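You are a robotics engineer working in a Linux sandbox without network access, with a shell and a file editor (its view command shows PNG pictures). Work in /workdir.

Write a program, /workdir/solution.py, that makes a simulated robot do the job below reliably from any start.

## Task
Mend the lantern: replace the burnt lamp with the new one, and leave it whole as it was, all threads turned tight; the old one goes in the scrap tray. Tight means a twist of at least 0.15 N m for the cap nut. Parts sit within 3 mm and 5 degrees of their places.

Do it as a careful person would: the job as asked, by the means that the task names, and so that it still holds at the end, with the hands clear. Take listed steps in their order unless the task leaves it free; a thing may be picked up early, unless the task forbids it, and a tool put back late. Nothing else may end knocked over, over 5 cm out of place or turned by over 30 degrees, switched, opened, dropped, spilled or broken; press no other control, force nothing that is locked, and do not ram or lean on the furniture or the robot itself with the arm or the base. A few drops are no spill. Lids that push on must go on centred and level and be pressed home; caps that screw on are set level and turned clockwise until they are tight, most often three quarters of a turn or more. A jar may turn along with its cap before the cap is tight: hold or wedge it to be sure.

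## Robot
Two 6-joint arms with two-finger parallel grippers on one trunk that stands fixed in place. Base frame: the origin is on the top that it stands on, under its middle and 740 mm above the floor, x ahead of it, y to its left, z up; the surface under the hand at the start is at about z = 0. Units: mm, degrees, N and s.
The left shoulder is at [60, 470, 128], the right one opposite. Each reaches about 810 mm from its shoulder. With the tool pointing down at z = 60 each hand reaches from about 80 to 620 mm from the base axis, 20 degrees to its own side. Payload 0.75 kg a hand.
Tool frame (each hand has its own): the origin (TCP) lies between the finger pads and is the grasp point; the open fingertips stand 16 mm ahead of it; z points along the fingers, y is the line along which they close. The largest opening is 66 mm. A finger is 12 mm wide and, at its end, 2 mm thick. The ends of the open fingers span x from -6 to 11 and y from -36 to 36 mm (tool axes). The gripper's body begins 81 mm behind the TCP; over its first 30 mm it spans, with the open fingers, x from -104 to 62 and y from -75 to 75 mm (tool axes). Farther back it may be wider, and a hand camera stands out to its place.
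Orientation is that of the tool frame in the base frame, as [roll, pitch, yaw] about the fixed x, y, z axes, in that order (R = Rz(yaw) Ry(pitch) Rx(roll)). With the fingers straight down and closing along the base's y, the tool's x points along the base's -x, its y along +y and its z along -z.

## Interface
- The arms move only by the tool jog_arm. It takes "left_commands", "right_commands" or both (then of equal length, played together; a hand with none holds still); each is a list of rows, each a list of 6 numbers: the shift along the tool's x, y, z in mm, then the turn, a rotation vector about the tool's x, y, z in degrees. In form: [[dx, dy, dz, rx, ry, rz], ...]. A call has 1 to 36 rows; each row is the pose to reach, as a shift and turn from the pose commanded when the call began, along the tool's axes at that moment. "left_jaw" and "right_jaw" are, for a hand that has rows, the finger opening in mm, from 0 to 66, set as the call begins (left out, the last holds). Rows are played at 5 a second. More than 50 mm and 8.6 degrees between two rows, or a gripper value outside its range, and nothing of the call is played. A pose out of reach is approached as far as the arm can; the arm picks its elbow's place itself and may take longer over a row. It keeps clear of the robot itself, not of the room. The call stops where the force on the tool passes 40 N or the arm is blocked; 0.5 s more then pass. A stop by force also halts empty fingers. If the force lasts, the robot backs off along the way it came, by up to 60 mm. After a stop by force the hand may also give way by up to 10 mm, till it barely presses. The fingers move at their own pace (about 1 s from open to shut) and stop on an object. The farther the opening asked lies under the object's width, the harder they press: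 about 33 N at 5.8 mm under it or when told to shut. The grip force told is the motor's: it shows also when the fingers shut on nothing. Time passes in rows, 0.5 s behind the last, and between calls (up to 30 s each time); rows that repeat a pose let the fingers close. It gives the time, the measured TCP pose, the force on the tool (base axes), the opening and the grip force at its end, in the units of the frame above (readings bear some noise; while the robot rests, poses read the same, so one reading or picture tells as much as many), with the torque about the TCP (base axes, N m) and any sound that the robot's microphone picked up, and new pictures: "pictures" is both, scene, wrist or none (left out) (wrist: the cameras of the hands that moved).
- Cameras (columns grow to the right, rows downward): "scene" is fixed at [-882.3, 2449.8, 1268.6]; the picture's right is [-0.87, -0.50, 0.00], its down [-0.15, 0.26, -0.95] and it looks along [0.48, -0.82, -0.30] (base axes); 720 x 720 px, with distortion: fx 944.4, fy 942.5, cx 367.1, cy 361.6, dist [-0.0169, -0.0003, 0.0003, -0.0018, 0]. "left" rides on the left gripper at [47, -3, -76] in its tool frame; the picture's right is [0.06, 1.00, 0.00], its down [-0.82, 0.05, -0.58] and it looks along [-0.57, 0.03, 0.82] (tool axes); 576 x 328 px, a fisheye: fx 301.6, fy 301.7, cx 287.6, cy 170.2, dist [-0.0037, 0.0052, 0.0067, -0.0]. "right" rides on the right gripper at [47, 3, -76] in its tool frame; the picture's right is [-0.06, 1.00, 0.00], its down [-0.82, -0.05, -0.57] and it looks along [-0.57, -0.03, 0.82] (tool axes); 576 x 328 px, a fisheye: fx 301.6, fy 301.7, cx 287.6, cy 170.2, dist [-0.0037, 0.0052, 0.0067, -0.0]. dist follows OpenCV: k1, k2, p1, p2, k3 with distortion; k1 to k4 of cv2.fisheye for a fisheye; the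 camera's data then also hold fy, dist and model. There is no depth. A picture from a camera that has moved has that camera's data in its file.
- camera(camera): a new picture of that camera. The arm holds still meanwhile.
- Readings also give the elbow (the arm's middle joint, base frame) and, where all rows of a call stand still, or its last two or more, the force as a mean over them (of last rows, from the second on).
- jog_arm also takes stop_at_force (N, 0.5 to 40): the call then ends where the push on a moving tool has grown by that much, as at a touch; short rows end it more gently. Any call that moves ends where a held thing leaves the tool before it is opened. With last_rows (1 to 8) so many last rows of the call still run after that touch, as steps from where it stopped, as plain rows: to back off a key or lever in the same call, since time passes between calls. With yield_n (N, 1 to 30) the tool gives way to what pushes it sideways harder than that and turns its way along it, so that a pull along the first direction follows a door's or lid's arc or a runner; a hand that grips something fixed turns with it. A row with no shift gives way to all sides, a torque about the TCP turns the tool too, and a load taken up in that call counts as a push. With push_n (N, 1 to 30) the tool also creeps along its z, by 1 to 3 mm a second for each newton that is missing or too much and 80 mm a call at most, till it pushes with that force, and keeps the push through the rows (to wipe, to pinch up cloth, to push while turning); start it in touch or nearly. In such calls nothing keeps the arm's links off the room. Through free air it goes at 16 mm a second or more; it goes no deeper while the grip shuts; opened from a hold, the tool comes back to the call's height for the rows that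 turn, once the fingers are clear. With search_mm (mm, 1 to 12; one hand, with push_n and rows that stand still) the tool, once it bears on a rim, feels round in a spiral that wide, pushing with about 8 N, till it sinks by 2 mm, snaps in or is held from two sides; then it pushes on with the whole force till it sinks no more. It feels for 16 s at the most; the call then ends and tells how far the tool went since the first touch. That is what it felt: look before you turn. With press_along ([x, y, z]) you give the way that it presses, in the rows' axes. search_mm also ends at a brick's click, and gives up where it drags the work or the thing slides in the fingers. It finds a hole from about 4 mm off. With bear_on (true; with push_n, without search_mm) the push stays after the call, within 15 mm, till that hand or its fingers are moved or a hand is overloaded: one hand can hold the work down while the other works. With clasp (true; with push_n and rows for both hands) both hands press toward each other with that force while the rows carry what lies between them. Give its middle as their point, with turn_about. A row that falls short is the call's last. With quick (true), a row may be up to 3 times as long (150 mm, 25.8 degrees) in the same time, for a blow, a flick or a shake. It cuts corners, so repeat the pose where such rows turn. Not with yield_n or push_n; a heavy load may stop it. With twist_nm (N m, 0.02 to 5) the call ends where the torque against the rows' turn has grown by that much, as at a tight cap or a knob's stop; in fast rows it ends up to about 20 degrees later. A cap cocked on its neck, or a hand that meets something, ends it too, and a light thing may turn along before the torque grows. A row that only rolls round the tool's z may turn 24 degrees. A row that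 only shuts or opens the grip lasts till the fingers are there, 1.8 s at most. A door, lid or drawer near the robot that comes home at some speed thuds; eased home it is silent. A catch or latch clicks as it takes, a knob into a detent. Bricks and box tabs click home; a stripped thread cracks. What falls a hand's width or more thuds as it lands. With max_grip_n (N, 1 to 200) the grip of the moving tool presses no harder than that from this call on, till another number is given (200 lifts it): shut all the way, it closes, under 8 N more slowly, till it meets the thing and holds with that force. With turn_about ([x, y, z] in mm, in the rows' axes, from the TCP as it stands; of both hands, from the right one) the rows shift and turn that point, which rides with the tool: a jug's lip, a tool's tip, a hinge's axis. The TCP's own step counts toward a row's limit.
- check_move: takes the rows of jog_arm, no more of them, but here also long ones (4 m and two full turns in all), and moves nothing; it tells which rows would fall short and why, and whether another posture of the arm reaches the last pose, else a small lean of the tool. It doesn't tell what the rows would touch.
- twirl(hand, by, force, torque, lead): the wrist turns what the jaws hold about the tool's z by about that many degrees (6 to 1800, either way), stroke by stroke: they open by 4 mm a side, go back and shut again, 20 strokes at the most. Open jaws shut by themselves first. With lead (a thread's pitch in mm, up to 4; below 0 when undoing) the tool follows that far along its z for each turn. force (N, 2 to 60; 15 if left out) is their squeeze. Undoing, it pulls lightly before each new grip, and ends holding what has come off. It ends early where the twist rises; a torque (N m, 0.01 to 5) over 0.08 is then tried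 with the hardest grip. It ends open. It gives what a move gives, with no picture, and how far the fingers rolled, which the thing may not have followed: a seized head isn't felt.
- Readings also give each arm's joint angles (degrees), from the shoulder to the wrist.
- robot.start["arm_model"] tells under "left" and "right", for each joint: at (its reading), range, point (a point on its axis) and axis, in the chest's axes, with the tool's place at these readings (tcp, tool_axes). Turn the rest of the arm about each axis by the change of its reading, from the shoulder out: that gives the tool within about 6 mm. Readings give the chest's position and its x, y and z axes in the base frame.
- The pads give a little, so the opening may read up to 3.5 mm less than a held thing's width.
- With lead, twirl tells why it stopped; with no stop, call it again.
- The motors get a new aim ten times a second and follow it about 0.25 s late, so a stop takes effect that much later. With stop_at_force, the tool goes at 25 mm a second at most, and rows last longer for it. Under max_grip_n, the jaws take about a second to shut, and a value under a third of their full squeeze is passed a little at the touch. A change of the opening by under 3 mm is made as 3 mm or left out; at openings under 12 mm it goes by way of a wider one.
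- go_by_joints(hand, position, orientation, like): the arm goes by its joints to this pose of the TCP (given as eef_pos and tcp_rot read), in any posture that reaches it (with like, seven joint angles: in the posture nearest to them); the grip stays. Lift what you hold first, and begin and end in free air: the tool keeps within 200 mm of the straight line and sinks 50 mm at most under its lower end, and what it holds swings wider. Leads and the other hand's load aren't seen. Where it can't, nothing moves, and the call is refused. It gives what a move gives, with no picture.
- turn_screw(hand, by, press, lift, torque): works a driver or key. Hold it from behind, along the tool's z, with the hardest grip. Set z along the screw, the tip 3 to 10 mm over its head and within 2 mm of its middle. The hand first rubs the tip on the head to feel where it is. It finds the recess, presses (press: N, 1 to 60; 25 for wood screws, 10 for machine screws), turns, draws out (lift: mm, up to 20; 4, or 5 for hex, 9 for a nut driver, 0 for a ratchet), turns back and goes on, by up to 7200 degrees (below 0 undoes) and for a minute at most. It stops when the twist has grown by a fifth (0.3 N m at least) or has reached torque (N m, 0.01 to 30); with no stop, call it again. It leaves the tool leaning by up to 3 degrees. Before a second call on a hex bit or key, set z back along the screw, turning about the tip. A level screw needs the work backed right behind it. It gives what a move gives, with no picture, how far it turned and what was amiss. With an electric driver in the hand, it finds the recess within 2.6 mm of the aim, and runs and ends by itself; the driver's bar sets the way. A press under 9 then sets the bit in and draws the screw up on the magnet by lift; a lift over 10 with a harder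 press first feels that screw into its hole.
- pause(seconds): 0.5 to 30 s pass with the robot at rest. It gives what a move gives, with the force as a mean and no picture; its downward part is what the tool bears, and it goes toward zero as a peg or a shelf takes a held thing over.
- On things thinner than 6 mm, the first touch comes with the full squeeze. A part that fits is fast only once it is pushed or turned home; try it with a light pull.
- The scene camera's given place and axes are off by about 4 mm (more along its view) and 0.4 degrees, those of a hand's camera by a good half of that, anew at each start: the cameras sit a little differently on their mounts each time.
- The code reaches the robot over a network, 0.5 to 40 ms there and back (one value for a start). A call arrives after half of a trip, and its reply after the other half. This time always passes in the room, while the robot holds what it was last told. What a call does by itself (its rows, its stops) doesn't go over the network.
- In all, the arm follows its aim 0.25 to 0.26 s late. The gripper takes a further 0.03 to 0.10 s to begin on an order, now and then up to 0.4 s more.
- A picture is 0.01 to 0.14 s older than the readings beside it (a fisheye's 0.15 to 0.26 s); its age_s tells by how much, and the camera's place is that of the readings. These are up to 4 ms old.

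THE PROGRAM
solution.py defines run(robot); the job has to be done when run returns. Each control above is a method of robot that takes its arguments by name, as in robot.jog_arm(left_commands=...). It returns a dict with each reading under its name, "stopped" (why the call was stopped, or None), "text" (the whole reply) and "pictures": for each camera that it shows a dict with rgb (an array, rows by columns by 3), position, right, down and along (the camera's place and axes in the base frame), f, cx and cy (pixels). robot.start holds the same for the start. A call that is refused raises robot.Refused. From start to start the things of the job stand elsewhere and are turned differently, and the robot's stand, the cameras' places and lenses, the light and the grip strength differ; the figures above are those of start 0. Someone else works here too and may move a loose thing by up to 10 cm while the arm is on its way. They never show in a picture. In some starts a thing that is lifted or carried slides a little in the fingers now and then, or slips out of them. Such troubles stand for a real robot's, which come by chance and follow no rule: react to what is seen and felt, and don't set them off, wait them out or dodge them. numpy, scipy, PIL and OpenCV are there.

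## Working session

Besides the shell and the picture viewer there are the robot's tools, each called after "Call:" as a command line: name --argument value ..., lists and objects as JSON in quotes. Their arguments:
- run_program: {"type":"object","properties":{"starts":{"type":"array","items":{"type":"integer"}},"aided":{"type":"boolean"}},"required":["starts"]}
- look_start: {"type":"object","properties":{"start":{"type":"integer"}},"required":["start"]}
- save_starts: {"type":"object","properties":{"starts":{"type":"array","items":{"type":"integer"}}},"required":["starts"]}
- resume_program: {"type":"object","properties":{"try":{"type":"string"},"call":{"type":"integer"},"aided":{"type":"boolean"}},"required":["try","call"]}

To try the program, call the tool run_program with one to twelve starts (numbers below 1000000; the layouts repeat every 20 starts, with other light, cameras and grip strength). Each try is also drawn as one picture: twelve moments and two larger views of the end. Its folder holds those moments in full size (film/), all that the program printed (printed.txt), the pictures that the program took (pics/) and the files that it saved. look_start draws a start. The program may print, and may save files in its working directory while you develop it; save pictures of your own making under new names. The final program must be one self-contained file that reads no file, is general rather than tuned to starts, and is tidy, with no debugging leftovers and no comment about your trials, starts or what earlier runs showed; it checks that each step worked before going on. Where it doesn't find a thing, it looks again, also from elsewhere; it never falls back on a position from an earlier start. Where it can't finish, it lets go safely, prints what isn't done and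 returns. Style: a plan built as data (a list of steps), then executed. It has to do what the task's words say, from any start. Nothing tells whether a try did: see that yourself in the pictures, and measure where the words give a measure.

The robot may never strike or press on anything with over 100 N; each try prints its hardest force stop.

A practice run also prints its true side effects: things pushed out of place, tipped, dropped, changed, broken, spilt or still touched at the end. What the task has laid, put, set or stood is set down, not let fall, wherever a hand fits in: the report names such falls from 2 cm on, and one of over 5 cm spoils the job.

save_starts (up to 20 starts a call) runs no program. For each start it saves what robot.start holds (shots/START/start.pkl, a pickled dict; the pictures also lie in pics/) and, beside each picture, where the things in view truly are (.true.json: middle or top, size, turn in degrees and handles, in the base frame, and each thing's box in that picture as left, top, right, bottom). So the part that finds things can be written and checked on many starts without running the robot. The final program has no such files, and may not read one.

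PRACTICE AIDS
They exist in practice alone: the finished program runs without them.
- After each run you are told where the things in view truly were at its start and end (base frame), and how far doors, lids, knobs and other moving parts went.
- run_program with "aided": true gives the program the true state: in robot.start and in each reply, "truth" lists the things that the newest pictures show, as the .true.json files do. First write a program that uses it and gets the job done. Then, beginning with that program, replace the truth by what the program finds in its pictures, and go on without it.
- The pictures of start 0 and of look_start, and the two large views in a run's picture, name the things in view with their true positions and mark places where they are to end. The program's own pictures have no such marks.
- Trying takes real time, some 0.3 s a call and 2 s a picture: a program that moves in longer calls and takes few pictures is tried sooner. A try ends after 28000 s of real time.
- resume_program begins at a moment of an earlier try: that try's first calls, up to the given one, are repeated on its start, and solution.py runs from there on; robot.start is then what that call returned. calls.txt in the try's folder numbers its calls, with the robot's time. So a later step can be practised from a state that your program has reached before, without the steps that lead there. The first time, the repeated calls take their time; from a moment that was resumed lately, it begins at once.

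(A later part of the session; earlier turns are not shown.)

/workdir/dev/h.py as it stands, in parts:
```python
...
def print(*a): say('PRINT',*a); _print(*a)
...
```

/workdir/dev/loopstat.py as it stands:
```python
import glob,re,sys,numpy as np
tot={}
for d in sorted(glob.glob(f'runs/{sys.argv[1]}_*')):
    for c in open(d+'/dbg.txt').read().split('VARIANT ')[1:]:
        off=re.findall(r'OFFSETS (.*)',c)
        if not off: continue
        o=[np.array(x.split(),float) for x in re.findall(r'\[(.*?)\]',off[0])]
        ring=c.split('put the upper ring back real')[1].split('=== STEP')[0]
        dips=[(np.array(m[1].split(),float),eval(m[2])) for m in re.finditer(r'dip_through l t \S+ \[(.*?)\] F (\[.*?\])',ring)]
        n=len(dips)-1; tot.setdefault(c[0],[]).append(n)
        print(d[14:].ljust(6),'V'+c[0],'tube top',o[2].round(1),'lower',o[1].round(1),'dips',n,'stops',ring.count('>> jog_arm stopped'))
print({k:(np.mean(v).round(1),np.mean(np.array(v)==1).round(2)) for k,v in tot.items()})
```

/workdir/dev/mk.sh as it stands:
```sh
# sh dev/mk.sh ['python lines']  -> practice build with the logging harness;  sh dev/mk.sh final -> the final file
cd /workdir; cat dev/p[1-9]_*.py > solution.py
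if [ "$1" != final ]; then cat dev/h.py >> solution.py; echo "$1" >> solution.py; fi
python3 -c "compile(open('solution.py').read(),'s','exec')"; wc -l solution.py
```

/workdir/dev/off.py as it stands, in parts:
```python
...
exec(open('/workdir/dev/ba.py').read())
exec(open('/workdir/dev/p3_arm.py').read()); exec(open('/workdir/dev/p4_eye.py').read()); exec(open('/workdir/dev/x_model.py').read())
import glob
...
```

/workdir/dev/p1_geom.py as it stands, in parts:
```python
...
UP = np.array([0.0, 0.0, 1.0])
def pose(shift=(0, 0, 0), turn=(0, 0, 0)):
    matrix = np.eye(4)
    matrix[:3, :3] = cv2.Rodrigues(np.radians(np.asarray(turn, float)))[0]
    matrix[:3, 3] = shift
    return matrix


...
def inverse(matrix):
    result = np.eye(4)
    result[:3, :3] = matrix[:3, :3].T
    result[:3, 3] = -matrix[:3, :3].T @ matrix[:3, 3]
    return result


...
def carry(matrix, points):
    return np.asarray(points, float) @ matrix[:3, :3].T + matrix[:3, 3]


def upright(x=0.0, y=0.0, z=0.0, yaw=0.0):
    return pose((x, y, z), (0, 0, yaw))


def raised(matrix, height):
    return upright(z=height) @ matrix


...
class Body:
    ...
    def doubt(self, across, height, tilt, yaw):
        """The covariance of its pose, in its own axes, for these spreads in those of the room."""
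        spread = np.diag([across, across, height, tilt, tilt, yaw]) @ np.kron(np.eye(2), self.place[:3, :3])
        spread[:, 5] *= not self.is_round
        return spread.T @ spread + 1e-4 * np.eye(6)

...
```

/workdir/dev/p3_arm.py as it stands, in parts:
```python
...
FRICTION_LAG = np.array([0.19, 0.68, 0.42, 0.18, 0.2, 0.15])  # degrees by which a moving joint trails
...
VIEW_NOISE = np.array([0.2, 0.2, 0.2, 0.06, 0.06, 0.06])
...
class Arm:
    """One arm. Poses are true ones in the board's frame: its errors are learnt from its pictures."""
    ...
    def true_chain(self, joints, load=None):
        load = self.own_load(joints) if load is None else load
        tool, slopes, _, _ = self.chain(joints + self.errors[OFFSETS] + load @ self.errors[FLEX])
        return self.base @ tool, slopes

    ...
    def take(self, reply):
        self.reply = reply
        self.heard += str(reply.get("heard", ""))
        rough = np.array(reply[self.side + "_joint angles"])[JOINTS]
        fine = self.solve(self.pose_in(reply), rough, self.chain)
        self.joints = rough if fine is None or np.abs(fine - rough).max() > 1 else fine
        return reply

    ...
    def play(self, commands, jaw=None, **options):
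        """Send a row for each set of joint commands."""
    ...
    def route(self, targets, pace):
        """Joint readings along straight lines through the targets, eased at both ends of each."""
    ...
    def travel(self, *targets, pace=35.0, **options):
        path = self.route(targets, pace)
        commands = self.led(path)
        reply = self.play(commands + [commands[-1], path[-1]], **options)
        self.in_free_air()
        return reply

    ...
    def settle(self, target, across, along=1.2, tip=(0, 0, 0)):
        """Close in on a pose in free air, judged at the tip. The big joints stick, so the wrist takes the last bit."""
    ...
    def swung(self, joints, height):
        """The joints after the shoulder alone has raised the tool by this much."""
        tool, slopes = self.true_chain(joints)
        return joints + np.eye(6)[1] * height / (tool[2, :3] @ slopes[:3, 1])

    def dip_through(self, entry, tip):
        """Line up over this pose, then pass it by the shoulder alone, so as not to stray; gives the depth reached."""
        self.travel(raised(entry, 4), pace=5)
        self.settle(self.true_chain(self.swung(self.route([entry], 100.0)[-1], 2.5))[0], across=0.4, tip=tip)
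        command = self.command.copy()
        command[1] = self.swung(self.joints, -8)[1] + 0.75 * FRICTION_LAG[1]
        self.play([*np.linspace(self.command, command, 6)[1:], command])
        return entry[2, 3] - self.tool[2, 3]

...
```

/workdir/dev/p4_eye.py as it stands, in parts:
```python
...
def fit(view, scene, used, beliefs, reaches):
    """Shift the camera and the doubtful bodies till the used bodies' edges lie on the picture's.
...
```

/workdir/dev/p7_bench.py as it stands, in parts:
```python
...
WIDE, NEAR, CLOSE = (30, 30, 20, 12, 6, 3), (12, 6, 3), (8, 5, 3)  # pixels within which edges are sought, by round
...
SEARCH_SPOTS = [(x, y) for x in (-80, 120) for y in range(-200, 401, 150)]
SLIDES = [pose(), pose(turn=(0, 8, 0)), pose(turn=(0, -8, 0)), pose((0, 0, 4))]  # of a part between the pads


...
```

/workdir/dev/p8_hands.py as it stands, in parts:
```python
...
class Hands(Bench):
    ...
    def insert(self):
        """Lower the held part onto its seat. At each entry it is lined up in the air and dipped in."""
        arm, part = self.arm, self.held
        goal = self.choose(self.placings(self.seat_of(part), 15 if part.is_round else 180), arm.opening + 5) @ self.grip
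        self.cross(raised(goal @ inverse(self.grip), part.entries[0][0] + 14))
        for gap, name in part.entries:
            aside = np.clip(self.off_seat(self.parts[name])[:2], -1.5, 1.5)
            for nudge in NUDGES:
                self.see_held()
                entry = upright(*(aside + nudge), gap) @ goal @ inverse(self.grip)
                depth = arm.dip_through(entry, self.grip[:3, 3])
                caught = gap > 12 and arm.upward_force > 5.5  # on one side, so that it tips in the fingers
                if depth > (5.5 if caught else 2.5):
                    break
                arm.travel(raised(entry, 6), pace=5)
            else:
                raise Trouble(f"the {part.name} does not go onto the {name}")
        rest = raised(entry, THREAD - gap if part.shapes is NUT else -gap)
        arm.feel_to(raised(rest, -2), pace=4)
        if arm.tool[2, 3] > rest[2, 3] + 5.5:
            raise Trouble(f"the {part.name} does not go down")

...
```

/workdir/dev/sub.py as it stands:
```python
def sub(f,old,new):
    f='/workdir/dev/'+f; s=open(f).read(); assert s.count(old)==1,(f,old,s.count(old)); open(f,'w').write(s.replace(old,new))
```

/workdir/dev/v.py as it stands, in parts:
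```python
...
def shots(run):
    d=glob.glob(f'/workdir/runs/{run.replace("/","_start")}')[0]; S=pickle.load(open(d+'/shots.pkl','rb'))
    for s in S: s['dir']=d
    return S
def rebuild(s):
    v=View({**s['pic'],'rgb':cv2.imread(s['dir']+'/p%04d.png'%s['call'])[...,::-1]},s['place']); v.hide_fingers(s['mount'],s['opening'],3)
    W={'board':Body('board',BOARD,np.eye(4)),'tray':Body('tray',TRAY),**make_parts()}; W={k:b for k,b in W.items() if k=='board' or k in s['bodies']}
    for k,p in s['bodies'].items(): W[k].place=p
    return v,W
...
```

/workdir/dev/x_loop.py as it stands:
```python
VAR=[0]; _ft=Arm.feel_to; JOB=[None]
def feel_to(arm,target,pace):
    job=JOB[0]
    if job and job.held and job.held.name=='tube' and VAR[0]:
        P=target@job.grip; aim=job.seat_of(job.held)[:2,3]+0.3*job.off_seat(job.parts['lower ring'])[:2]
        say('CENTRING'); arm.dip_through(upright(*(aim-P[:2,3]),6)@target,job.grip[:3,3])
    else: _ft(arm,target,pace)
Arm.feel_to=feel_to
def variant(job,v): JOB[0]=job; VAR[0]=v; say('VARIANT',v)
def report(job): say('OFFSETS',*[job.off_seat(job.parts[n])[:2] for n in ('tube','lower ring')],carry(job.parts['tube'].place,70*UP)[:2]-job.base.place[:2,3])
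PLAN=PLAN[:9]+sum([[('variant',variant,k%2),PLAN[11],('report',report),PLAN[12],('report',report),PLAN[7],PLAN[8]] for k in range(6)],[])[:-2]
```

```bash
cd /workdir && cat > dev/diptrace.py <<'E'
import glob,re,sys,pickle,numpy as np
exec(''.join(open(f).read() for f in sorted(glob.glob('/workdir/dev/p[1-9]_*.py'))))
np.set_printoptions(precision=1,suppress=True,linewidth=200)
d=sys.argv[1]; L,S,H=(pickle.load(open(f'{d}/{n}.pkl','rb')) for n in ('log','states','shots'))
for n in range(int(sys.argv[2]),int(sys.argv[3])):
    if L[n-1][0]!='jog_arm': continue
    sh=[h for h in H if h['call']<=n][-1]; st=[s for s in S if s['call']<=n][-1]; a=Arm.__new__(Arm); vars(a).update(st['arms'][0]); a.heard=''
    def tool(i):
        while 'left_eef_pos' not in L[i-1][2]: i-=1
        a.take(L[i-1][2]); return a.tool
    G=sh['mount']@inverse(sh['place'])@sh['bodies']['upper ring']; fix=sh['model']@inverse(sh['mount'])@inverse(tool(sh['call'])); P=fix@tool(n)@G
    print(n,len(L[n-1][1]['left_commands']),carry(P,11*UP)-sh['bodies']['base'][:3,3]-(0,0,111.5),np.degrees(P[:2,2]),L[n-1][2]['left_contact_force'],L[n-1][2]['left_torque'][:2])
E
python3 dev/diptrace.py runs/033_start12122 527 571
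```

```text
527 4 [ 0.1 -0.1 14.6] [-0.1  0.1] [0.0, -0.2, -0.6] [0.05, 0.08]
528 6 [-0.2 -0.1  4.7] [ 0.6 -1.1] [-1.7, 2.9, -0.1] [-0.02, -0.08]
529 1 [-0.2 -0.1  4.2] [ 0.6 -1.1] [-1.1, 3.6, -1.1] [0.01, 0.07]
531 3 [-0.4  0.3  0.5] [ 0.1 -0.5] [4.7, -7.3, 2.4] [0.31, 0.04]
532 4 [-0.2  0.7  1.2] [-0.3  0.2] [-0.4, 1.0, -3.0] [-0.14, -0.18]
533 4 [-0.1  0.8  1.4] [-0.3  0.3] [-1.0, 3.1, -2.2] [-0.23, -0.05]
534 4 [-0.2  0.8  1.4] [-0.2  0.3] [-0.2, -0.8, 0.6] [-0.06, 0.03]
535 4 [-0.5  0.8  1.7] [-0.2  0.1] [0.6, -1.3, -0.5] [-0.16, -0.04]
536 6 [0.1 1.  0.5] [-0.  -0.3] [-3.9, 6.7, 10.9] [-0.26, 0.0]
537 4 [0.1 1.1 1.8] [ 0.1 -0.3] [2.7, -4.7, -2.1] [-0.14, -0.15]
538 1 [0.1 1.1 1.8] [ 0.1 -0.3] [3.1, -4.3, -2.5] [-0.1, -0.16]
540 3 [-0.2  0.8  3.1] [-0.2 -0.2] [3.4, -3.8, 0.5] [0.09, 0.09]
541 4 [-0.2  0.9  1.8] [-0.2 -0.1] [-1.1, 3.1, -0.8] [-0.18, -0.17]
542 4 [-0.6  0.3  1.3] [ 0.  -0.3] [1.4, -2.3, 1.3] [-0.09, 0.01]
543 6 [-0.2  0.4  0.8] [ 0.2 -0.5] [-2.7, 6.3, 15.1] [0.03, 0.14]
544 4 [-0.3  0.7  0.7] [ 0.2 -0.6] [2.6, -5.2, -1.3] [0.02, 0.03]
545 1 [-0.3  0.7  0.8] [ 0.2 -0.6] [2.0, -2.5, -3.3] [-0.24, -0.17]
547 3 [-0.4  0.8  1. ] [-0.1 -0. ] [3.1, -5.3, 0.3] [0.05, -0.02]
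548 4 [-0.5  0.9  0.5] [-0.1 -0. ] [2.5, -2.4, 0.2] [-0.04, 0.05]
549 4 [-0.5  0.9  0.5] [-0.1 -0. ] [1.7, -2.1, -1.1] [-0.11, 0.0]
550 4 [-0.5  0.9  0.5] [-0.1 -0. ] [2.6, -3.0, 0.9] [0.0, 0.11]
551 4 [-0.5  1.   0.5] [-0.1 -0. ] [0.7, -1.1, 1.1] [-0.05, 0.06]
552 4 [-0.5  1.   0.5] [ 0. -0.] [1.3, -1.1, -2.4] [-0.28, -0.07]
553 4 [-0.3  0.6  0.5] [-0.2  0.1] [2.3, -2.3, -0.9] [-0.15, -0.02]
554 4 [-0.4  0.7  0.7] [-0.2 -0. ] [3.0, -2.7, 0.5] [0.06, 0.12]
555 6 [-0.1  0.8  0.5] [ 0.1 -0.3] [-4.3, 9.4, 17.0] [0.09, 0.22]
556 4 [-0.2  1.   1.8] [ 0.1 -0.4] [0.4, 1.2, -1.1] [-0.18, -0.05]
557 1 [-0.3  1.   1.8] [ 0.1 -0.5] [0.5, 1.5, -1.8] [-0.25, -0.05]
559 3 [-0.2  1.   4.1] [ 0.1 -0.2] [0.2, 0.4, 0.4] [0.16, 0.17]
560 4 [-0.4  1.2  0.5] [-0.1 -0.1] [-0.8, 1.7, -1.1] [-0.29, -0.04]
561 4 [-0.6  1.2  0.6] [-0.  -0.1] [-3.0, 5.4, -1.3] [-0.27, -0.08]
562 4 [-0.6  0.8  0.5] [-0.2 -0.1] [-2.2, 4.1, -2.1] [-0.23, -0.09]
563 4 [-1.   0.8  0.6] [-0.  -0.1] [-0.7, -0.2, 0.0] [0.09, -0.04]
564 4 [-0.7  0.6  0.6] [-0. -0.] [2.9, -3.1, 1.2] [0.15, 0.15]
565 4 [-0.6  0.   0.5] [-0.1  0.1] [3.5, -5.6, 2.3] [0.28, 0.15]
566 4 [-0.8  0.5  0.6] [-0. -0.] [0.1, -1.5, -0.6] [0.04, -0.06]
567 4 [-0.6  0.4  0.6] [-0.   0.1] [1.2, -2.8, 1.0] [0.11, 0.16]
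568 4 [-0.3  1.1  0.8] [-0.3 -0.2] [-1.0, 1.7, -2.8] [-0.11, -0.13]
569 6 [-0.2  1.1  0.3] [-0.  -0.5] [-5.6, 9.9, 12.5] [-0.24, 0.07]
570 4 [-0.2  1.2  1.1] [ 0.3 -0.4] [0.8, -1.8, -2.0] [-0.14, -0.01]
```

```bash
cd /workdir && python3 - <<'E'
exec(open('/workdir/dev/sub.py').read())
sub('p3_arm.py','''        self.travel(raised(entry, 4), pace=5)
        self.settle(self.true_chain(self.swung(self.route([entry], 100.0)[-1], 2.5))[0], across=0.4, tip=tip)
        command = self.command.copy()
        command[1] = self.swung(self.joints, -8)[1] + 0.75 * FRICTION_LAG[1]
        self.play([*np.linspace(self.command, command, 6)[1:], command])
''','''        self.travel(raised(entry, 7), pace=5)
        over = self.true_chain(self.swung(self.route([entry], 100.0)[-1], 5))[0]
        self.settle(over, across=0.4, along=1.6, tip=tip)
        command = self.command.copy()
        command[1] = self.swung(self.joints, max(entry[2, 3] - self.tool[2, 3], -8) - 6)[1] + 0.75 * FRICTION_LAG[1]
        self.play([*np.linspace(self.command, command, 7)[1:], command])
''')
sub('p8_hands.py','arm.travel(raised(entry, 6), pace=5)','arm.travel(raised(entry, 10), pace=5)')
sub('p8_hands.py','arm.upward_force > 5.5  #','arm.upward_force > 4  #')
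sub('p8_hands.py','(5.5 if caught else 2.5)','(5 if caught else 2.5)')
E
cat > dev/slides.py <<'E'
import sys,glob; A=sys.argv[1:]; exec(open('/workdir/dev/v.py').read().split("if __name__")[0])
from multiprocessing import Pool
def one(r):
    out=[]; S=shots(r); seen=set()
    for x in S:
        if not x['held'] or x['call'] in seen or x['held'] not in x['doubts']: continue
        seen.add(x['call']); name=x['held']; same=[y for y in S if y['call']==x['call']]; best=max(y['scores'][name] for y in same)
        if best>.62: continue
        key={'upper ring':'ring','left nut':'nut','right nut':'nut'}.get(name,name); v,W=rebuild(x); p=W[name]; P=p.place; cam=v.place; tool=cam@inverse(x['mount'])
        c=[t for t in x['truth'] or [] if key in t['name'] and 'centre' in t]; mid=carry(P,p.height/2*UP)[2]
        dz=min([t['centre'][2]-mid for t in c],key=abs) if c else np.nan
        sc=[]
        for s in (8,12):
            p.place=tool@upright(z=s)@inverse(tool)@P; v.place=cam
            sc.append(fit(v,list(W.values()),[p],{v:(cam,np.diag(VIEW_NOISE**2)),p:(p.place,p.doubt(1.5,1.5,2.5,3))},CLOSE)[0][p]); sc.append(carry(p.place,p.height/2*UP)[2]-mid)
        out.append((r,x['call'],name,dz,x['scores'][name],best,*sc))
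    return out
R=sum(Pool(6).map(one,[d[5:8]+'/'+d.split('start')[1] for a in A for d in sorted(glob.glob(f'runs/{a}_*'))]),[])
print(len(R),'weak fits')
for r in R:
    if abs(r[3])>4 or max(r[6],r[8])>max(r[5]-.05,.35): print('%s %d %s true dz %.1f first %.2f best %.2f | 8: %.2f (%.1f) 12: %.2f (%.1f)'%r)
E
python3 dev/slides.py 026 029 030 033 2>&1 | tail -45
```

```text
167 weak fits
026/10 230 tube true dz -0.9 first 0.61 best 0.61 | 8: 0.58 (-3.3) 12: 0.37 (-12.0)
026/16 224 tube true dz -0.7 first 0.52 best 0.52 | 8: 0.58 (-6.4) 12: 0.26 (-12.5)
026/16 346 tube true dz 5.7 first 0.49 best 0.49 | 8: 0.31 (-7.2) 12: 0.22 (-11.5)
026/17 258 tube true dz -1.1 first 0.59 best 0.59 | 8: 0.58 (-3.0) 12: 0.33 (-11.6)
026/19 241 tube true dz -0.5 first 0.55 best 0.55 | 8: 0.55 (-6.1) 12: 0.26 (-12.0)
026/19 535 left nut true dz -12.0 first 0.00 best 0.45 | 8: 0.93 (-10.8) 12: 0.93 (-11.6)
026/20 230 tube true dz 0.1 first 0.60 best 0.60 | 8: 0.68 (-3.0) 12: 0.40 (-11.8)
029/32 263 tube true dz -0.5 first 0.60 best 0.60 | 8: 0.61 (-2.8) 12: 0.34 (-11.7)
029/32 438 new lamp true dz 7.3 first 0.57 best 0.57 | 8: 0.45 (-4.2) 12: 0.38 (-6.6)
029/32 808 new lamp true dz 6.5 first 0.09 best 0.24 | 8: 0.06 (-8.1) 12: 0.04 (-11.9)
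029/32 812 new lamp true dz 8.8 first 0.07 best 0.07 | 8: 0.06 (-7.3) 12: 0.03 (-11.7)
029/34 253 tube true dz -0.6 first 0.55 best 0.55 | 8: 0.54 (-6.7) 12: 0.26 (-12.3)
029/35 263 tube true dz -0.4 first 0.56 best 0.56 | 8: 0.56 (-6.2) 12: 0.24 (-11.8)
029/36 273 tube true dz -0.9 first 0.54 best 0.54 | 8: 0.53 (-3.3) 12: 0.35 (-11.9)
029/36 849 left nut true dz 0.0 first 0.57 best 0.59 | 8: 0.81 (-4.0) 12: 0.32 (-7.9)
029/36 854 left nut true dz 0.6 first 0.55 best 0.55 | 8: 0.51 (-7.5) 12: 0.50 (-10.6)
029/38 348 burnt lamp true dz -0.4 first 0.50 best 0.52 | 8: 0.48 (-1.9) 12: 0.10 (-6.9)
029/39 579 new lamp true dz 4.4 first 0.35 best 0.35 | 8: 0.20 (-4.3) 12: 0.18 (-7.7)
029/39 659 new lamp true dz 8.3 first 0.32 best 0.32 | 8: 0.00 (-7.8) 12: 0.01 (-12.1)
029/39 663 new lamp true dz 9.6 first 0.22 best 0.22 | 8: 0.06 (-7.8) 12: 0.05 (-11.7)
029/39 708 new lamp true dz 0.7 first 0.48 best 0.50 | 8: 0.49 (-3.3) 12: 0.29 (-6.8)
029/39 888 tube true dz 4.7 first 0.30 best 0.46 | 8: 0.08 (-8.0) 12: 0.09 (-12.4)
029/39 892 tube true dz 6.2 first 0.48 best 0.48 | 8: 0.40 (-7.7) 12: 0.38 (-13.5)
029/39 902 tube true dz 5.8 first 0.62 best 0.62 | 8: 0.34 (-8.9) 12: 0.33 (-10.8)
029/39 910 tube true dz 5.4 first 0.20 best 0.23 | 8: 0.11 (-8.4) 12: 0.08 (-11.5)
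029/39 914 tube true dz 5.9 first 0.21 best 0.29 | 8: 0.05 (-8.0) 12: 0.05 (-11.9)
029/40 277 tube true dz -0.9 first 0.61 best 0.61 | 8: 0.62 (-2.9) 12: 0.35 (-11.4)
029/40 630 tube true dz 5.6 first 0.53 best 0.53 | 8: 0.36 (-7.0) 12: 0.32 (-11.8)
029/40 664 tube true dz 16.1 first 0.24 best 0.35 | 8: 0.25 (-8.8) 12: 0.27 (-13.7)
029/40 681 tube true dz 15.8 first 0.30 best 0.31 | 8: 0.34 (-7.7) 12: 0.20 (-11.9)
030/47 757 left nut true dz -11.2 first 0.00 best 0.03 | 8: 0.03 (-5.8) 12: 0.05 (-8.8)
033/100 503 tube true dz -1.4 first 0.53 best 0.53 | 8: 0.50 (-5.7) 12: 0.27 (-13.1)
033/100 649 tube true dz -1.0 first 0.59 best 0.59 | 8: 0.59 (-6.7) 12: 0.29 (-12.0)
033/100 1074 tube true dz -0.5 first 0.59 best 0.60 | 8: 0.63 (-7.3) 12: 0.39 (-10.3)
033/100 1270 tube true dz -1.0 first 0.55 best 0.58 | 8: 0.58 (-7.3) 12: 0.31 (-10.4)
033/37 1349 tube true dz -12.7 first 0.40 best 0.44 | 8: 0.83 (-11.8) 12: 0.83 (-12.0)
033/37 1353 tube true dz -13.2 first 0.43 best 0.43 | 8: 0.42 (-9.6) 12: 0.75 (-12.4)
033/37 1358 tube true dz -6.4 first 0.30 best 0.61 | 8: 0.53 (-11.9) 12: 0.54 (-12.3)
033/6116 1669 tube true dz -0.2 first 0.61 best 0.61 | 8: 0.57 (-3.1) 12: 0.33 (-11.8)
```

```bash
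cd /workdir && sed -i 's/for s in (8,12)/for s in (-6,11)/; s/if abs(r\[3\])>4 or max(r\[6\],r\[8\])>max(r\[5\]-.05,.35)/if max(r[6],r[8])>(r[5]+.08 if r[5]>.35 else .33)/; s/| 8: /| -6: /; s/) 12: /) 11: /' dev/slides.py && python3 dev/slides.py 026 029 030 033 2>&1 | tail -30
```

```text
167 weak fits
026/16 346 tube true dz 5.7 first 0.49 best 0.49 | -6: 0.84 (6.3) 11: 0.31 (-10.1)
026/19 535 left nut true dz -12.0 first 0.00 best 0.45 | -6: 0.00 (5.8) 11: 0.93 (-11.4)
029/34 253 tube true dz -0.6 first 0.55 best 0.55 | -6: 0.68 (0.5) 11: 0.29 (-10.6)
029/39 854 tube true dz 0.4 first 0.37 best 0.37 | -6: 0.53 (0.3) 11: 0.17 (-8.3)
029/39 888 tube true dz 4.7 first 0.30 best 0.46 | -6: 0.72 (4.0) 11: 0.09 (-11.3)
029/39 892 tube true dz 6.2 first 0.48 best 0.48 | -6: 0.87 (6.2) 11: 0.32 (-11.0)
029/39 902 tube true dz 5.8 first 0.62 best 0.62 | -6: 0.85 (5.7) 11: 0.35 (-10.3)
029/40 630 tube true dz 5.6 first 0.53 best 0.53 | -6: 0.81 (5.9) 11: 0.32 (-11.0)
033/37 1349 tube true dz -12.7 first 0.40 best 0.44 | -6: 0.45 (5.1) 11: 0.83 (-11.9)
033/37 1353 tube true dz -13.2 first 0.43 best 0.43 | -6: 0.43 (4.7) 11: 0.75 (-12.3)
```

```bash
cd /workdir && python3 - <<'E'
exec(open('/workdir/dev/sub.py').read())
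sub('p7_bench.py','''SLIDES = [pose(), pose(turn=(0, 8, 0)), pose(turn=(0, -8, 0)), pose((0, 0, 4))]  # of a part between the pads
''','''SLIDES = [*(pose(turn=(0, angle, 0)) for angle in (0, 8, -8)),  # of a part between the pads
          *(upright(z=depth) for depth in (4, -6, 11))]
''')
s=open('dev/x_loop.py').read()
s=s[:s.index('PLAN=PLAN')]+"PLAN=PLAN[:11]+sum([[('variant',variant,k%2),PLAN[11],('report',report),PLAN[12],('report',report),PLAN[7],PLAN[8]] for k in range(4)],[])[:-2]+PLAN[13:]\n"
open('dev/x_loop.py','w').write(s)
E
sh dev/mk.sh "$(cat dev/x_loop.py)"; python3 dev/dry.py | cut -c1-40
```

```text
1947 solution.py
The lantern is mended.
0 [452, 801.400000000005, 81] 8 -90/0/9 
The lantern is mended.
3 [450, 800.0000000000048, 81] 8 -90/0/9
The lantern is mended.
3 [450, 801.0000000000048, 81] 9 -90/0/9
The lantern is mended.
1 [452, 801.200000000005, 81] 7 -90/0/9 
```

Call:
run_program --starts '[100,105,6116,7117,12122,37]' --aided true

```text
start 100: the program ran to its end; ended at 2665 s after 1979 calls; force stops 0; side effects: none; picture: runs/034_start100/film.png
truly, at the start (base frame, mm): louvre ring middle [290.0, 110.0, 65.0], turned -90.0 degrees; louvre ring middle [290.0, 110.0, 93.0], turned -90.0 degrees; lantern hood middle [290.0, 110.0, 126.0], turned -90.0 degrees; new lamp middle [235.0, -15.0, 51.0], turned -90.0 degrees; cap nut middle [290.0, 158.0, 126.0], turned -90.0 degrees; cap nut middle [290.0, 62.0, 126.0], turned -90.0 degrees; scrap tray top [148.0, -47.0, 13.0], turned 82.0 degrees; lantern base middle [290.0, 110.0, 70.0], turned -90.0 degrees; lantern repair board middle [350.0, 110.0, 13.0], turned -90.0 degrees; lantern leaflet middle [624.0, 51.0, 133.0], turned -89.0 degrees; scrap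 tray middle [146.0, -47.0, 23.0], turned 82.0 degrees
truly, at the end (base frame, mm): louvre ring middle [289.0, 112.0, 65.0], turned -90.0 degrees; louvre ring middle [289.0, 111.0, 93.0], turned -90.0 degrees; lantern hood middle [289.0, 112.0, 126.0], turned -91.0 degrees; cap nut middle [289.0, 159.0, 126.0], turned -54.0 degrees; cap nut middle [289.0, 63.0, 126.0], turned -128.0 degrees; burnt lamp middle [100.0, -59.0, 18.0], turned -7.0 degrees; scrap tray top [144.0, -47.0, 12.0], turned 84.0 degrees; lantern base middle [289.0, 111.0, 70.0], turned -90.0 degrees; lantern repair board middle [350.0, 111.0, 13.0], turned -90.0 degrees; scrap tray middle [142.0, -47.0, 22.0], turned 84.0 degrees
take the hood off: the left arm stopped: stopped in row 20 (left hand): the held thing left the tool; the commanded pose is now the measured one
put the upper ring back: the left arm stopped: stopped in row 6 (left hand): the held thing left the tool; the commanded pose is now the measured one
put the upper ring back: the upper ring does not go onto the tube
put the upper ring back: the upper ring does not go onto the tube
screw the right nut tight: the right nut has been moved
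done

start 105: the program ran to its end; ended at 1000 s after 706 calls; force stops 0; side effects: none; picture: runs/034_start105/film.png
truly, at the start (base frame, mm): louvre ring middle [290.0, 60.0, 65.0], turned -90.0 degrees; louvre ring middle [290.0, 60.0, 93.0], turned -90.0 degrees; lantern hood middle [290.0, 60.0, 126.0], turned -90.0 degrees; new lamp middle [235.0, -65.0, 51.0], turned -90.0 degrees; cap nut middle [290.0, 108.0, 126.0], turned -90.0 degrees; cap nut middle [290.0, 12.0, 126.0], turned -90.0 degrees; scrap tray top [265.0, -200.0, 18.0], turned -90.0 degrees; lantern base middle [290.0, 60.0, 70.0], turned -90.0 degrees; scrap tray middle [265.0, -200.0, 28.0], turned -90.0 degrees; lantern repair board middle [350.0, 60.0, 13.0], turned -90.0 degrees; lantern leaflet middle [620.0, 60.0, 133.0], turned -90.0 degrees
truly, at the end (base frame, mm): lens tube middle [398.0, 244.0, 50.0], turned -91.0 degrees; louvre ring middle [289.0, 61.0, 65.0], turned -90.0 degrees; louvre ring middle [399.0, 243.0, 33.0], turned -90.0 degrees; lantern hood middle [398.0, 401.0, 39.0], turned -150.0 degrees; new lamp middle [290.0, 61.0, 65.0], turned -90.0 degrees; cap nut middle [234.0, 200.0, 25.0], turned -129.0 degrees; cap nut middle [236.0, 256.0, 25.0], turned -121.0 degrees; burnt lamp middle [268.0, -208.0, 30.0], turned -150.0 degrees; scrap tray top [265.0, -200.0, 18.0], turned -90.0 degrees; scrap tray middle [265.0, -200.0, 28.0], turned -90.0 degrees; lantern base middle [290.0, 61.0, 70.0], turned -90.0 degrees; lantern repair board middle [350.0, 60.0, 13.0], turned -90.0 degrees; lantern leaflet middle [620.0, 60.0, 133.0], turned -90.0 degrees
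put the upper ring back: the upper ring does not go down
take the tube out: the hand has no room there
take the tube out: the hand has no room there
take the tube out: the hand has no room there
take the tube out: the hand has no room there
take the tube out: the hand has no room there
take the tube out: a way is out of the arm's reach
take the tube out: a way is out of the arm's reach
take the tube out: a way is out of the arm's reach
let go safely: a way is out of the arm's reach
let go safely: a way is out of the arm's reach
let go safely: a way is out of the arm's reach
let go safely: a way is out of the arm's reach
let go safely: a way is out of the arm's reach
let go safely: a way is out of the arm's reach
let go safely: a way is out of the arm's reach
let go safely: a way is out of the arm's reach
Not done from 17

start 6116: the program ran to its end; ended at 1867 s after 1382 calls; force stops 0; side effects: none; picture: runs/034_start6116/film.png
truly, at the start (base frame, mm): louvre ring middle [290.0, 110.0, 65.0], turned -90.0 degrees; louvre ring middle [290.0, 110.0, 93.0], turned -90.0 degrees; lantern hood middle [290.0, 110.0, 126.0], turned -90.0 degrees; new lamp middle [235.0, -15.0, 51.0], turned -90.0 degrees; cap nut middle [290.0, 158.0, 126.0], turned -90.0 degrees; cap nut middle [290.0, 62.0, 126.0], turned -90.0 degrees; scrap tray top [265.0, -150.0, 18.0], turned -90.0 degrees; lantern base middle [290.0, 110.0, 70.0], turned -90.0 degrees; scrap tray middle [265.0, -150.0, 28.0], turned -90.0 degrees; lantern repair board middle [350.0, 110.0, 13.0], turned -90.0 degrees; lantern leaflet middle [620.0, 110.0, 133.0], turned -90.0 degrees
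truly, at the end (base frame, mm): louvre ring middle [289.0, 111.0, 65.0], turned -90.0 degrees; louvre ring middle [289.0, 110.0, 93.0], turned -90.0 degrees; lantern hood middle [289.0, 111.0, 126.0], turned -90.0 degrees; cap nut middle [289.0, 159.0, 126.0], turned -159.0 degrees; cap nut middle [289.0, 63.0, 126.0], turned -159.0 degrees; burnt lamp middle [268.0, -156.0, 30.0], turned -149.0 degrees; scrap tray top [265.0, -150.0, 18.0], turned -90.0 degrees; lantern base middle [289.0, 111.0, 70.0], turned -90.0 degrees; scrap tray middle [265.0, -150.0, 28.0], turned -90.0 degrees; lantern repair board middle [350.0, 110.0, 13.0], turned -90.0 degrees; lantern leaflet middle [620.0, 110.0, 133.0], turned -90.0 degrees
done

start 7117: the program ran to its end; ended at 2004 s after 1455 calls; force stops 0; side effects: none; picture: runs/034_start7117/film.png
truly, at the start (base frame, mm): louvre ring middle [290.0, 110.0, 65.0], turned -90.0 degrees; louvre ring middle [290.0, 110.0, 93.0], turned -90.0 degrees; lantern hood middle [290.0, 110.0, 126.0], turned -90.0 degrees; new lamp middle [235.0, -15.0, 51.0], turned -90.0 degrees; cap nut middle [290.0, 158.0, 126.0], turned -90.0 degrees; cap nut middle [290.0, 62.0, 126.0], turned -90.0 degrees; scrap tray top [265.0, -150.0, 18.0], turned -90.0 degrees; scrap tray middle [265.0, -150.0, 28.0], turned -90.0 degrees; lantern base middle [290.0, 110.0, 70.0], turned -90.0 degrees; lantern repair board middle [350.0, 110.0, 13.0], turned -90.0 degrees; lantern leaflet middle [620.0, 110.0, 133.0], turned -90.0 degrees
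truly, at the end (base frame, mm): louvre ring middle [289.0, 111.0, 65.0], turned -91.0 degrees; louvre ring middle [290.0, 110.0, 93.0], turned -90.0 degrees; lantern hood middle [289.0, 110.0, 126.0], turned -90.0 degrees; cap nut middle [289.0, 159.0, 126.0], turned -8.0 degrees; cap nut middle [289.0, 63.0, 126.0], turned -171.0 degrees; burnt lamp middle [273.0, -158.0, 30.0], turned -149.0 degrees; scrap tray top [265.0, -150.0, 18.0], turned -90.0 degrees; lantern base middle [289.0, 111.0, 70.0], turned -90.0 degrees; scrap tray middle [265.0, -150.0, 28.0], turned -90.0 degrees; lantern repair board middle [350.0, 110.0, 13.0], turned -90.0 degrees; lantern leaflet middle [620.0, 110.0, 133.0], turned -90.0 degrees
screw the left nut tight: the left arm stopped: stopped in row 5 (left hand): the held thing left the tool; the commanded pose is now the measured one
done

start 12122: the program ran to its end; ended at 1865 s after 1380 calls; force stops 0; side effects: none; picture: runs/034_start12122/film.png
truly, at the start (base frame, mm): louvre ring middle [290.0, 110.0, 65.0], turned -90.0 degrees; louvre ring middle [290.0, 110.0, 93.0], turned -90.0 degrees; lantern hood middle [290.0, 110.0, 126.0], turned -90.0 degrees; new lamp middle [235.0, -15.0, 51.0], turned -90.0 degrees; cap nut middle [290.0, 158.0, 126.0], turned -90.0 degrees; cap nut middle [290.0, 62.0, 126.0], turned -90.0 degrees; scrap tray top [265.0, -150.0, 18.0], turned -90.0 degrees; scrap tray middle [265.0, -150.0, 28.0], turned -90.0 degrees; lantern base middle [290.0, 110.0, 70.0], turned -90.0 degrees; lantern repair board middle [350.0, 110.0, 13.0], turned -90.0 degrees; lantern leaflet middle [622.0, 86.0, 133.0], turned -90.0 degrees
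truly, at the end (base frame, mm): louvre ring middle [289.0, 111.0, 65.0], turned -90.0 degrees; louvre ring middle [289.0, 111.0, 93.0], turned -90.0 degrees; lantern hood middle [289.0, 112.0, 126.0], turned -90.0 degrees; cap nut middle [289.0, 159.0, 126.0], turned -51.0 degrees; cap nut middle [289.0, 63.0, 126.0], turned -63.0 degrees; burnt lamp middle [269.0, -160.0, 30.0], turned -149.0 degrees; scrap tray top [265.0, -150.0, 18.0], turned -90.0 degrees; lantern base middle [289.0, 111.0, 70.0], turned -90.0 degrees; scrap tray middle [265.0, -150.0, 28.0], turned -90.0 degrees; lantern repair board middle [350.0, 110.0, 13.0], turned -90.0 degrees
put the tube back: the tube has been moved
done

start 37: the program ran to its end; ended at 2339 s after 1727 calls; force stops 0; side effects: none; picture: runs/034_start37/film.png
truly, at the start (base frame, mm): louvre ring middle [290.0, 110.0, 65.0], turned -90.0 degrees; louvre ring middle [290.0, 110.0, 93.0], turned -90.0 degrees; lantern hood middle [290.0, 110.0, 126.0], turned -90.0 degrees; new lamp middle [235.0, -15.0, 51.0], turned -90.0 degrees; cap nut middle [290.0, 158.0, 126.0], turned -90.0 degrees; cap nut middle [290.0, 62.0, 126.0], turned -90.0 degrees; scrap tray top [265.0, -150.0, 18.0], turned -90.0 degrees; lantern base middle [290.0, 110.0, 70.0], turned -90.0 degrees; scrap tray middle [265.0, -150.0, 28.0], turned -90.0 degrees; lantern repair board middle [350.0, 110.0, 13.0], turned -90.0 degrees; lantern leaflet middle [620.0, 110.0, 133.0], turned -90.0 degrees
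truly, at the end (base frame, mm): louvre ring middle [289.0, 111.0, 65.0], turned -91.0 degrees; louvre ring middle [289.0, 112.0, 93.0], turned -90.0 degrees; lantern hood middle [289.0, 112.0, 126.0], turned -90.0 degrees; cap nut middle [289.0, 159.0, 126.0], turned -74.0 degrees; cap nut middle [289.0, 63.0, 126.0], turned -159.0 degrees; burnt lamp middle [267.0, -156.0, 30.0], turned -149.0 degrees; scrap tray top [264.0, -149.0, 18.0], turned -90.0 degrees; lantern base middle [289.0, 111.0, 70.0], turned -90.0 degrees; scrap tray middle [264.0, -149.0, 28.0], turned -90.0 degrees; lantern repair board middle [349.0, 111.0, 13.0], turned -90.0 degrees; lantern leaflet middle [620.0, 110.0, 133.0], turned -90.0 degrees
put the tube back: the tube has been moved
put the upper ring back: the upper ring does not go onto the tube
done
```

```bash
cd /workdir; python3 dev/loopstat.py 034; awk '/put the upper ring back real/{f=1} f&&n++<75' runs/034_start105/dbg.txt | grep -v -E "look|lower ring|base|lamp" | cut -c1-135
```

```text
100    V0 tube top [ 0.6 -1.1] lower [-0.  -0.7] dips 8 stops 1
100    V1 tube top [0.2 0.9] lower [-0.  -0.3] dips 23 stops 0
100    V0 tube top [ 1.  -1.2] lower [ 0.6 -0.8] dips 2 stops 0
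100    V1 tube top [0.4 0.2] lower [ 0.6 -0.9] dips 2 stops 0
105    V0 tube top [1.  1.1] lower [ 0.2 -0. ] dips 5 stops 0
12122  V0 tube top [1.1 0.6] lower [ 0.3 -0.6] dips 2 stops 0
12122  V1 tube top [ 1.  -0.2] lower [ 0.6 -0.3] dips 1 stops 0
12122  V0 tube top [-0.2  0.5] lower [0.3 0. ] dips 2 stops 0
12122  V1 tube top [-0.   0.1] lower [-0.5 -0.6] dips 4 stops 0
37     V0 tube top [0.6 0.1] lower [ 1.  -0.8] dips 2 stops 0
37     V1 tube top [-0.   0.8] lower [ 0.1 -0.1] dips 19 stops 0
37     V0 tube top [ 0.4 -0.7] lower [-0.  -0.8] dips 4 stops 0
37     V1 tube top [0.1 0.5] lower [ 0.5 -0.5] dips 2 stops 0
6116   V0 tube top [ 1.5 -0.1] lower [0.3 0. ] dips 1 stops 0
6116   V1 tube top [0.4 0.5] lower [ 0.5 -0.2] dips 2 stops 0
6116   V0 tube top [ 0.3 -0.8] lower [ 0.1 -0.4] dips 1 stops 0
6116   V1 tube top [0.1 0.5] lower [ 0.1 -0.8] dips 2 stops 0
7117   V0 tube top [ 0.8 -1.5] lower [-0.  -0.6] dips 2 stops 0
7117   V1 tube top [ 0.6 -0.1] lower [ 0.5 -0.7] dips 1 stops 0
7117   V0 tube top [ 1.8 -0.1] lower [0.6 0. ] dips 2 stops 0
7117   V1 tube top [ 0.6 -0.1] lower [ 0.2 -0.8] dips 1 stops 0
{'0': (np.float64(2.8), np.float64(0.18)), '1': (np.float64(5.7), np.float64(0.3))}
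#478 === STEP 14 put the upper ring back real 955 cpu 31
#479 travel l t 718.0 [  1.   20.7 161.1   0.1  -0.4 -89.8] F [1.3, -1.1, -1.0] Tz -0.02 w 65.8 0.1 q6 -31
#481       tube 0.88 [-0.1  2.3 40.8  0.3  0.1  0. ] TRUE-me [-0.1 -0.3 -0.3] tilt 0
#483 travel l t 722.3 [107.  222.9 162.    0.6   0.4 -90. ] F [2.4, -1.2, -0.2] Tz 0.0 w 65.8 0.1 q6 -62
#485       upper ring 0.90 [108.1 185.2  13.8   0.2   0.1   0.4] TRUE-me [-0.2 -0.3 -0.3] tilt 0
#485       upper ring 0.90 [108.1 185.2  13.7   0.2   0.1   0.4] TRUE-me [-0.2 -0.3 -0.2] tilt 0
#487 travel l t 725.6 [108.2 184.7  90.9   0.6   0.2 -89.5] F [-3.7, 2.8, -2.1] Tz 0.04 w 65.8 0.1 q6 -56
#489       upper ring 0.91 [108.4 185.4  13.7   0.1   0.1   0.3] TRUE-me [-0.5 -0.4 -0.2] tilt 0
#490 travel l t 727.9 [108.5 185.9  70.6   0.4  -0.1 -89.6] F [-1.6, 1.1, -1.1] Tz 0.0 w 65.8 0.1 q6 -56
#491 settle 1 [-1.  -0.7 -0.  -0.3  0.   0.1]
#492 travel l t 731.7 [107.8 185.9  48.6   0.7   0.  -89.5] F [-2.8, 1.8, -2.2] Tz -0.01 w 65.8 0.0 q6 -57
#495 settle 3 [-0.2 -0.5  0.3 -0.3 -0.1 -0.2]
#496 grip l t 737.2 [109.  183.7  51.    0.5   0.  -89.9] F [1.8, 0.0, 2.5] Tz -0.07 w 54.0 33.1 q6 -57
#497 travel l t 741.0 [108.7 183.8 100.2   0.7  -0.1 -89.7] F [2.4, -2.5, -0.5] Tz -0.03 w 54.0 32.5 q6 -56
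#499       upper ring 0.97 [108.2 185.5  62.9   0.5  -0.    0.5] TRUE-me [ 0.6 -0.5 -0.4] tilt 0
#499       upper ring 0.97 [108.2 185.5  62.9   0.5  -0.    0.5] TRUE-me [ 0.6 -0.5 -0.4] tilt 0
#499    grip [  1.9   0.1   0.3   0.1   0.3 -90.2]
#501 travel l t 745.4 [ -1.   -0.2 163.4   0.2  -0.6 -90.4] F [-1.1, 0.4, -1.4] Tz 0.01 w 54.0 32.7 q6 -30
#503       upper ring 0.94 [ -0.9   2.1 126.2   0.   -0.7  -0.2] TRUE-me [-0.1  0.1  0.3] tilt 1
#503       upper ring 0.94 [ -0.9   2.1 126.2   0.   -0.7  -0.2] TRUE-me [-0.1  0.1  0.3] tilt 1
#503    grip [  1.9   0.1   0.3   0.    0.2 -90.2]
#504 travel l t 747.7 [ -0.8  -0.1 156.6   0.1  -0.5 -90.2] F [0.6, -1.5, -0.6] Tz 0.06 w 54.0 33.1 q6 -29
#511 settle 7 [-0.1 -0.1 -2.1  0.1 -0.4  0.1]
#512 dip_through l t 758.9 [ -0.8  -0.6 144.7   0.5  -0.9 -90.3] F [-3.7, 6.6, -2.6] Tz 0.02 w 54.0 32.7 q6 -30
#514       upper ring 0.89 [ -0.8   1.8 107.4   0.2  -0.9  -0.1] TRUE-me [-0.3 -0.5  0.1] tilt 1
#514       upper ring 0.89 [ -0.8   1.8 107.4   0.2  -0.9  -0.1] TRUE-me [-0.3 -0.5  0.1] tilt 1
#514    grip [  1.9   0.1   0.3   0.    0.2 -90.1]
#515 travel l t 761.1 [ -0.6  -0.1 139.1   0.4  -0.6 -90.4] F [3.2, -4.4, -1.5] Tz 0.0 w 54.0 32.7 q6 -30
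#527 settle 12 [ 0.4  0.6 -3.9 -0.1 -0.4 -0.1]
#528 dip_through l t 779.3 [ -1.    0.1 138.5   0.    0.1 -90.3] F [-4.1, 6.1, 13.2] Tz 0.02 w 54.0 32.9 q6 -30
#529 travel l t 780.8 [ -0.8  -0.1 145.1   0.2  -0.1 -90.3] F [0.1, 0.3, -0.3] Tz 0.03 w 54.0 33.1 q6 -30
#531       upper ring 0.87 [ -0.6   1.8 107.8   0.   -0.1  -0.2] TRUE-me [-0.4  0.2 -0.3] tilt 0
#531       upper ring 0.87 [ -0.6   1.8 107.8   0.   -0.1  -0.2] TRUE-me [-0.4  0.2 -0.3] tilt 0
#531    grip [  1.9   0.1   0.3  -0.1   0.2 -90.1]
#532 travel l t 783.0 [ -0.5  -0.6 144.2   0.1  -0.1 -90. ] F [-1.3, 1.0, 0.0] Tz 0.02 w 54.0 32.8 q6 -29
#533 dip_through l t 784.9 [ -0.4  -1.6 131.6   0.9  -1.3 -90. ] F [-0.2, 0.0, 2.5] Tz 0.01 w 54.0 33.0 q6 -29
#534 travel l t 787.5 [ -0.2  -1.6 118.1  -0.2   0.6 -90.2] F [-1.8, 1.3, 12.2] Tz -0.01 w 54.0 32.9 q6 -30
#534 PRINT put the upper ring back: the upper ring does not go down
#535 ease_to l t 788.6 [ -0.2  -1.6 117.9  -0.2   0.6 -90.2] F [0.4, -0.9, 3.9] Tz 0.0 w 54.0 32.8 q6 -30
#536 travel l t 792.3 [ -0.4  -1.6 158.7   0.1  -0.2 -90.2] F [0.5, -0.7, -4.3] Tz 0.02 w 54.0 32.9 q6 -29
#538       upper ring 0.91 [ -0.    2.7 122.   -0.4  -5.6  -0.1] TRUE-me [ 0.2 -0.8 -0.4] tilt 6
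#538       upper ring 0.90 [ -0.    2.7 122.   -0.4  -5.6  -0.1] TRUE-me [ 0.2 -0.8 -0.4] tilt 6
#538    grip [  0.8   0.1   0.1   5.4   0.5 -90.1]
#540 travel l t 797.2 [110.6 180.1  87.1  -0.3   6.6 -90.2] F [-3.5, 2.8, 14.2] Tz 0.01 w 54.0 32.6 q6 -62
#542       upper ring 0.27 [110.2 181.9  51.6   0.4  -2.   -0.1] TRUE-me [0.7 0.8 1.9] tilt 10
#542       upper ring 0.43 [111.2 185.1  54.   -0.3  -5.5  -1.1] TRUE-me [-0.1 -1.3 -0.4] tilt 10
#542       upper ring 0.98 [111.2 185.5  53.9  -1.  -10.3  -0.4] TRUE-me [ 0.2  0.  -0.1] tilt 10
#542       upper ring 0.98 [111.2 185.5  54.1  -1.  -10.4  -0.4] TRUE-me [ 0.2 -0.  -0.3] tilt 10
#542    grip [ -1.6  -0.1  -3.4  17.    0.7 -89.7]
#543 travel l t 802.3 [108.9 186.3  46.2   0.8  16.9 -89.7] F [-8.1, 4.4, 10.7] Tz 0.23 w 54.0 33.2 q6 -76
#544 ease_to l t 803.4 [110.2 186.7  46.    0.5  16.9 -89.6] F [-0.7, -0.2, -0.4] Tz 0.04 w 54.0 33.6 q6 -76
#545 grip l t 804.8 [110.4 186.1  46.2   0.3  16.9 -90. ] F [-2.7, 0.5, -0.4] Tz 0.01 w 65.0 0.0 q6 -76
#547 travel l t 806.5 [110.7 186.5  74.8   0.3  16.8 -90.4] F [-1.8, -0.4, -1.9] Tz 0.05 w 65.0 0.1 q6 -74
```

```bash
cd /workdir && awk '/STEP 17/{f=1} f' runs/034_start105/dbg.txt | grep -E "PRINT|EXAMINED|travel|>>" | cut -c1-135 | head -50 | tail -36; python3 - <<'E'
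import pickle
L=pickle.load(open('/workdir/runs/034_start105/log.pkl','rb'))
print([r['left_joint angles'] for n,k,r in L if 'left_joint angles' in r][-1]); print(pickle.load(open('/workdir/shots/0/start.pkl','rb'))['arm_model']['left']['range'])
E
```

```text
#655 travel l t 946.2 [ -0.2  21.2 165.9  -0.7  -0.3 -90.2] F [-5.1, 6.9, -2.7] Tz 0.01 w 65.0 0.1 q6 -31
#659 travel l t 948.6 [ -0.6  18.2 179.1  -0.1  -0.3 -89.9] F [-0.3, -0.2, -0.4] Tz 0.02 w 65.0 0.0 q6 -30
#661 EXAMINED tube None 
#663 travel l t 952.3 [  0.4  91.  225.9  -0.   -0.2 -89.8] F [4.6, -5.5, 1.8] Tz 0.01 w 65.0 0.1 q6 -36
#665 PRINT take the tube out: the hand has no room there
#669 travel l t 957.7 [ -0.5  92.1 252.5  -0.1  -0.6 -90. ] F [-1.5, 3.3, -2.3] Tz 0.02 w 65.0 0.1 q6 -36
#669 PRINT take the tube out: the hand has no room there
#673 travel l t 961.9 [ -1.1  91.2 280.9  -0.   -1.  -90.1] F [-0.8, 1.8, -3.6] Tz -0.01 w 65.0 0.0 q6 -36
#673 PRINT take the tube out: the hand has no room there
#677 travel l t 966.0 [ -1.3  90.3 308.3  -0.   -1.1 -90.2] F [2.5, -4.9, 3.7] Tz -0.01 w 65.0 0.2 q6 -36
#677 PRINT take the tube out: the hand has no room there
#681 travel l t 970.1 [ -2.   90.1 338.4   0.1  -1.1 -90.4] F [-5.0, 5.8, -7.0] Tz 0.03 w 65.0 0.1 q6 -36
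#681 PRINT take the tube out: the hand has no room there
#683 PRINT take the tube out: a way is out of the arm's reach
#685 PRINT take the tube out: a way is out of the arm's reach
#687 PRINT take the tube out: a way is out of the arm's reach
#689 PRINT let go safely: a way is out of the arm's reach
#691 PRINT let go safely: a way is out of the arm's reach
#693 PRINT let go safely: a way is out of the arm's reach
#695 PRINT let go safely: a way is out of the arm's reach
#697 PRINT let go safely: a way is out of the arm's reach
#699 PRINT let go safely: a way is out of the arm's reach
#701 PRINT let go safely: a way is out of the arm's reach
#704 travel l t 997.4 [ -9.3  98.9 368.8  -0.3  -0.8 -90.4] F [-4.4, 6.8, -8.6] Tz 0.03 w 65.0 0.2 q6 -36
#706 PRINT let go safely: a way is out of the arm's reach
#706 PRINT Not done from 17
[52.5, 14.4, 0.0, 42.1, 3.1, 125.9, -36.2]
[[-175.0, 175.0], [-104.0, 70.0], [0.0, 0.0], [2.0, 178.0], [-175.0, 175.0], [-105.0, 126.0], [-175.0, 175.0]]
```

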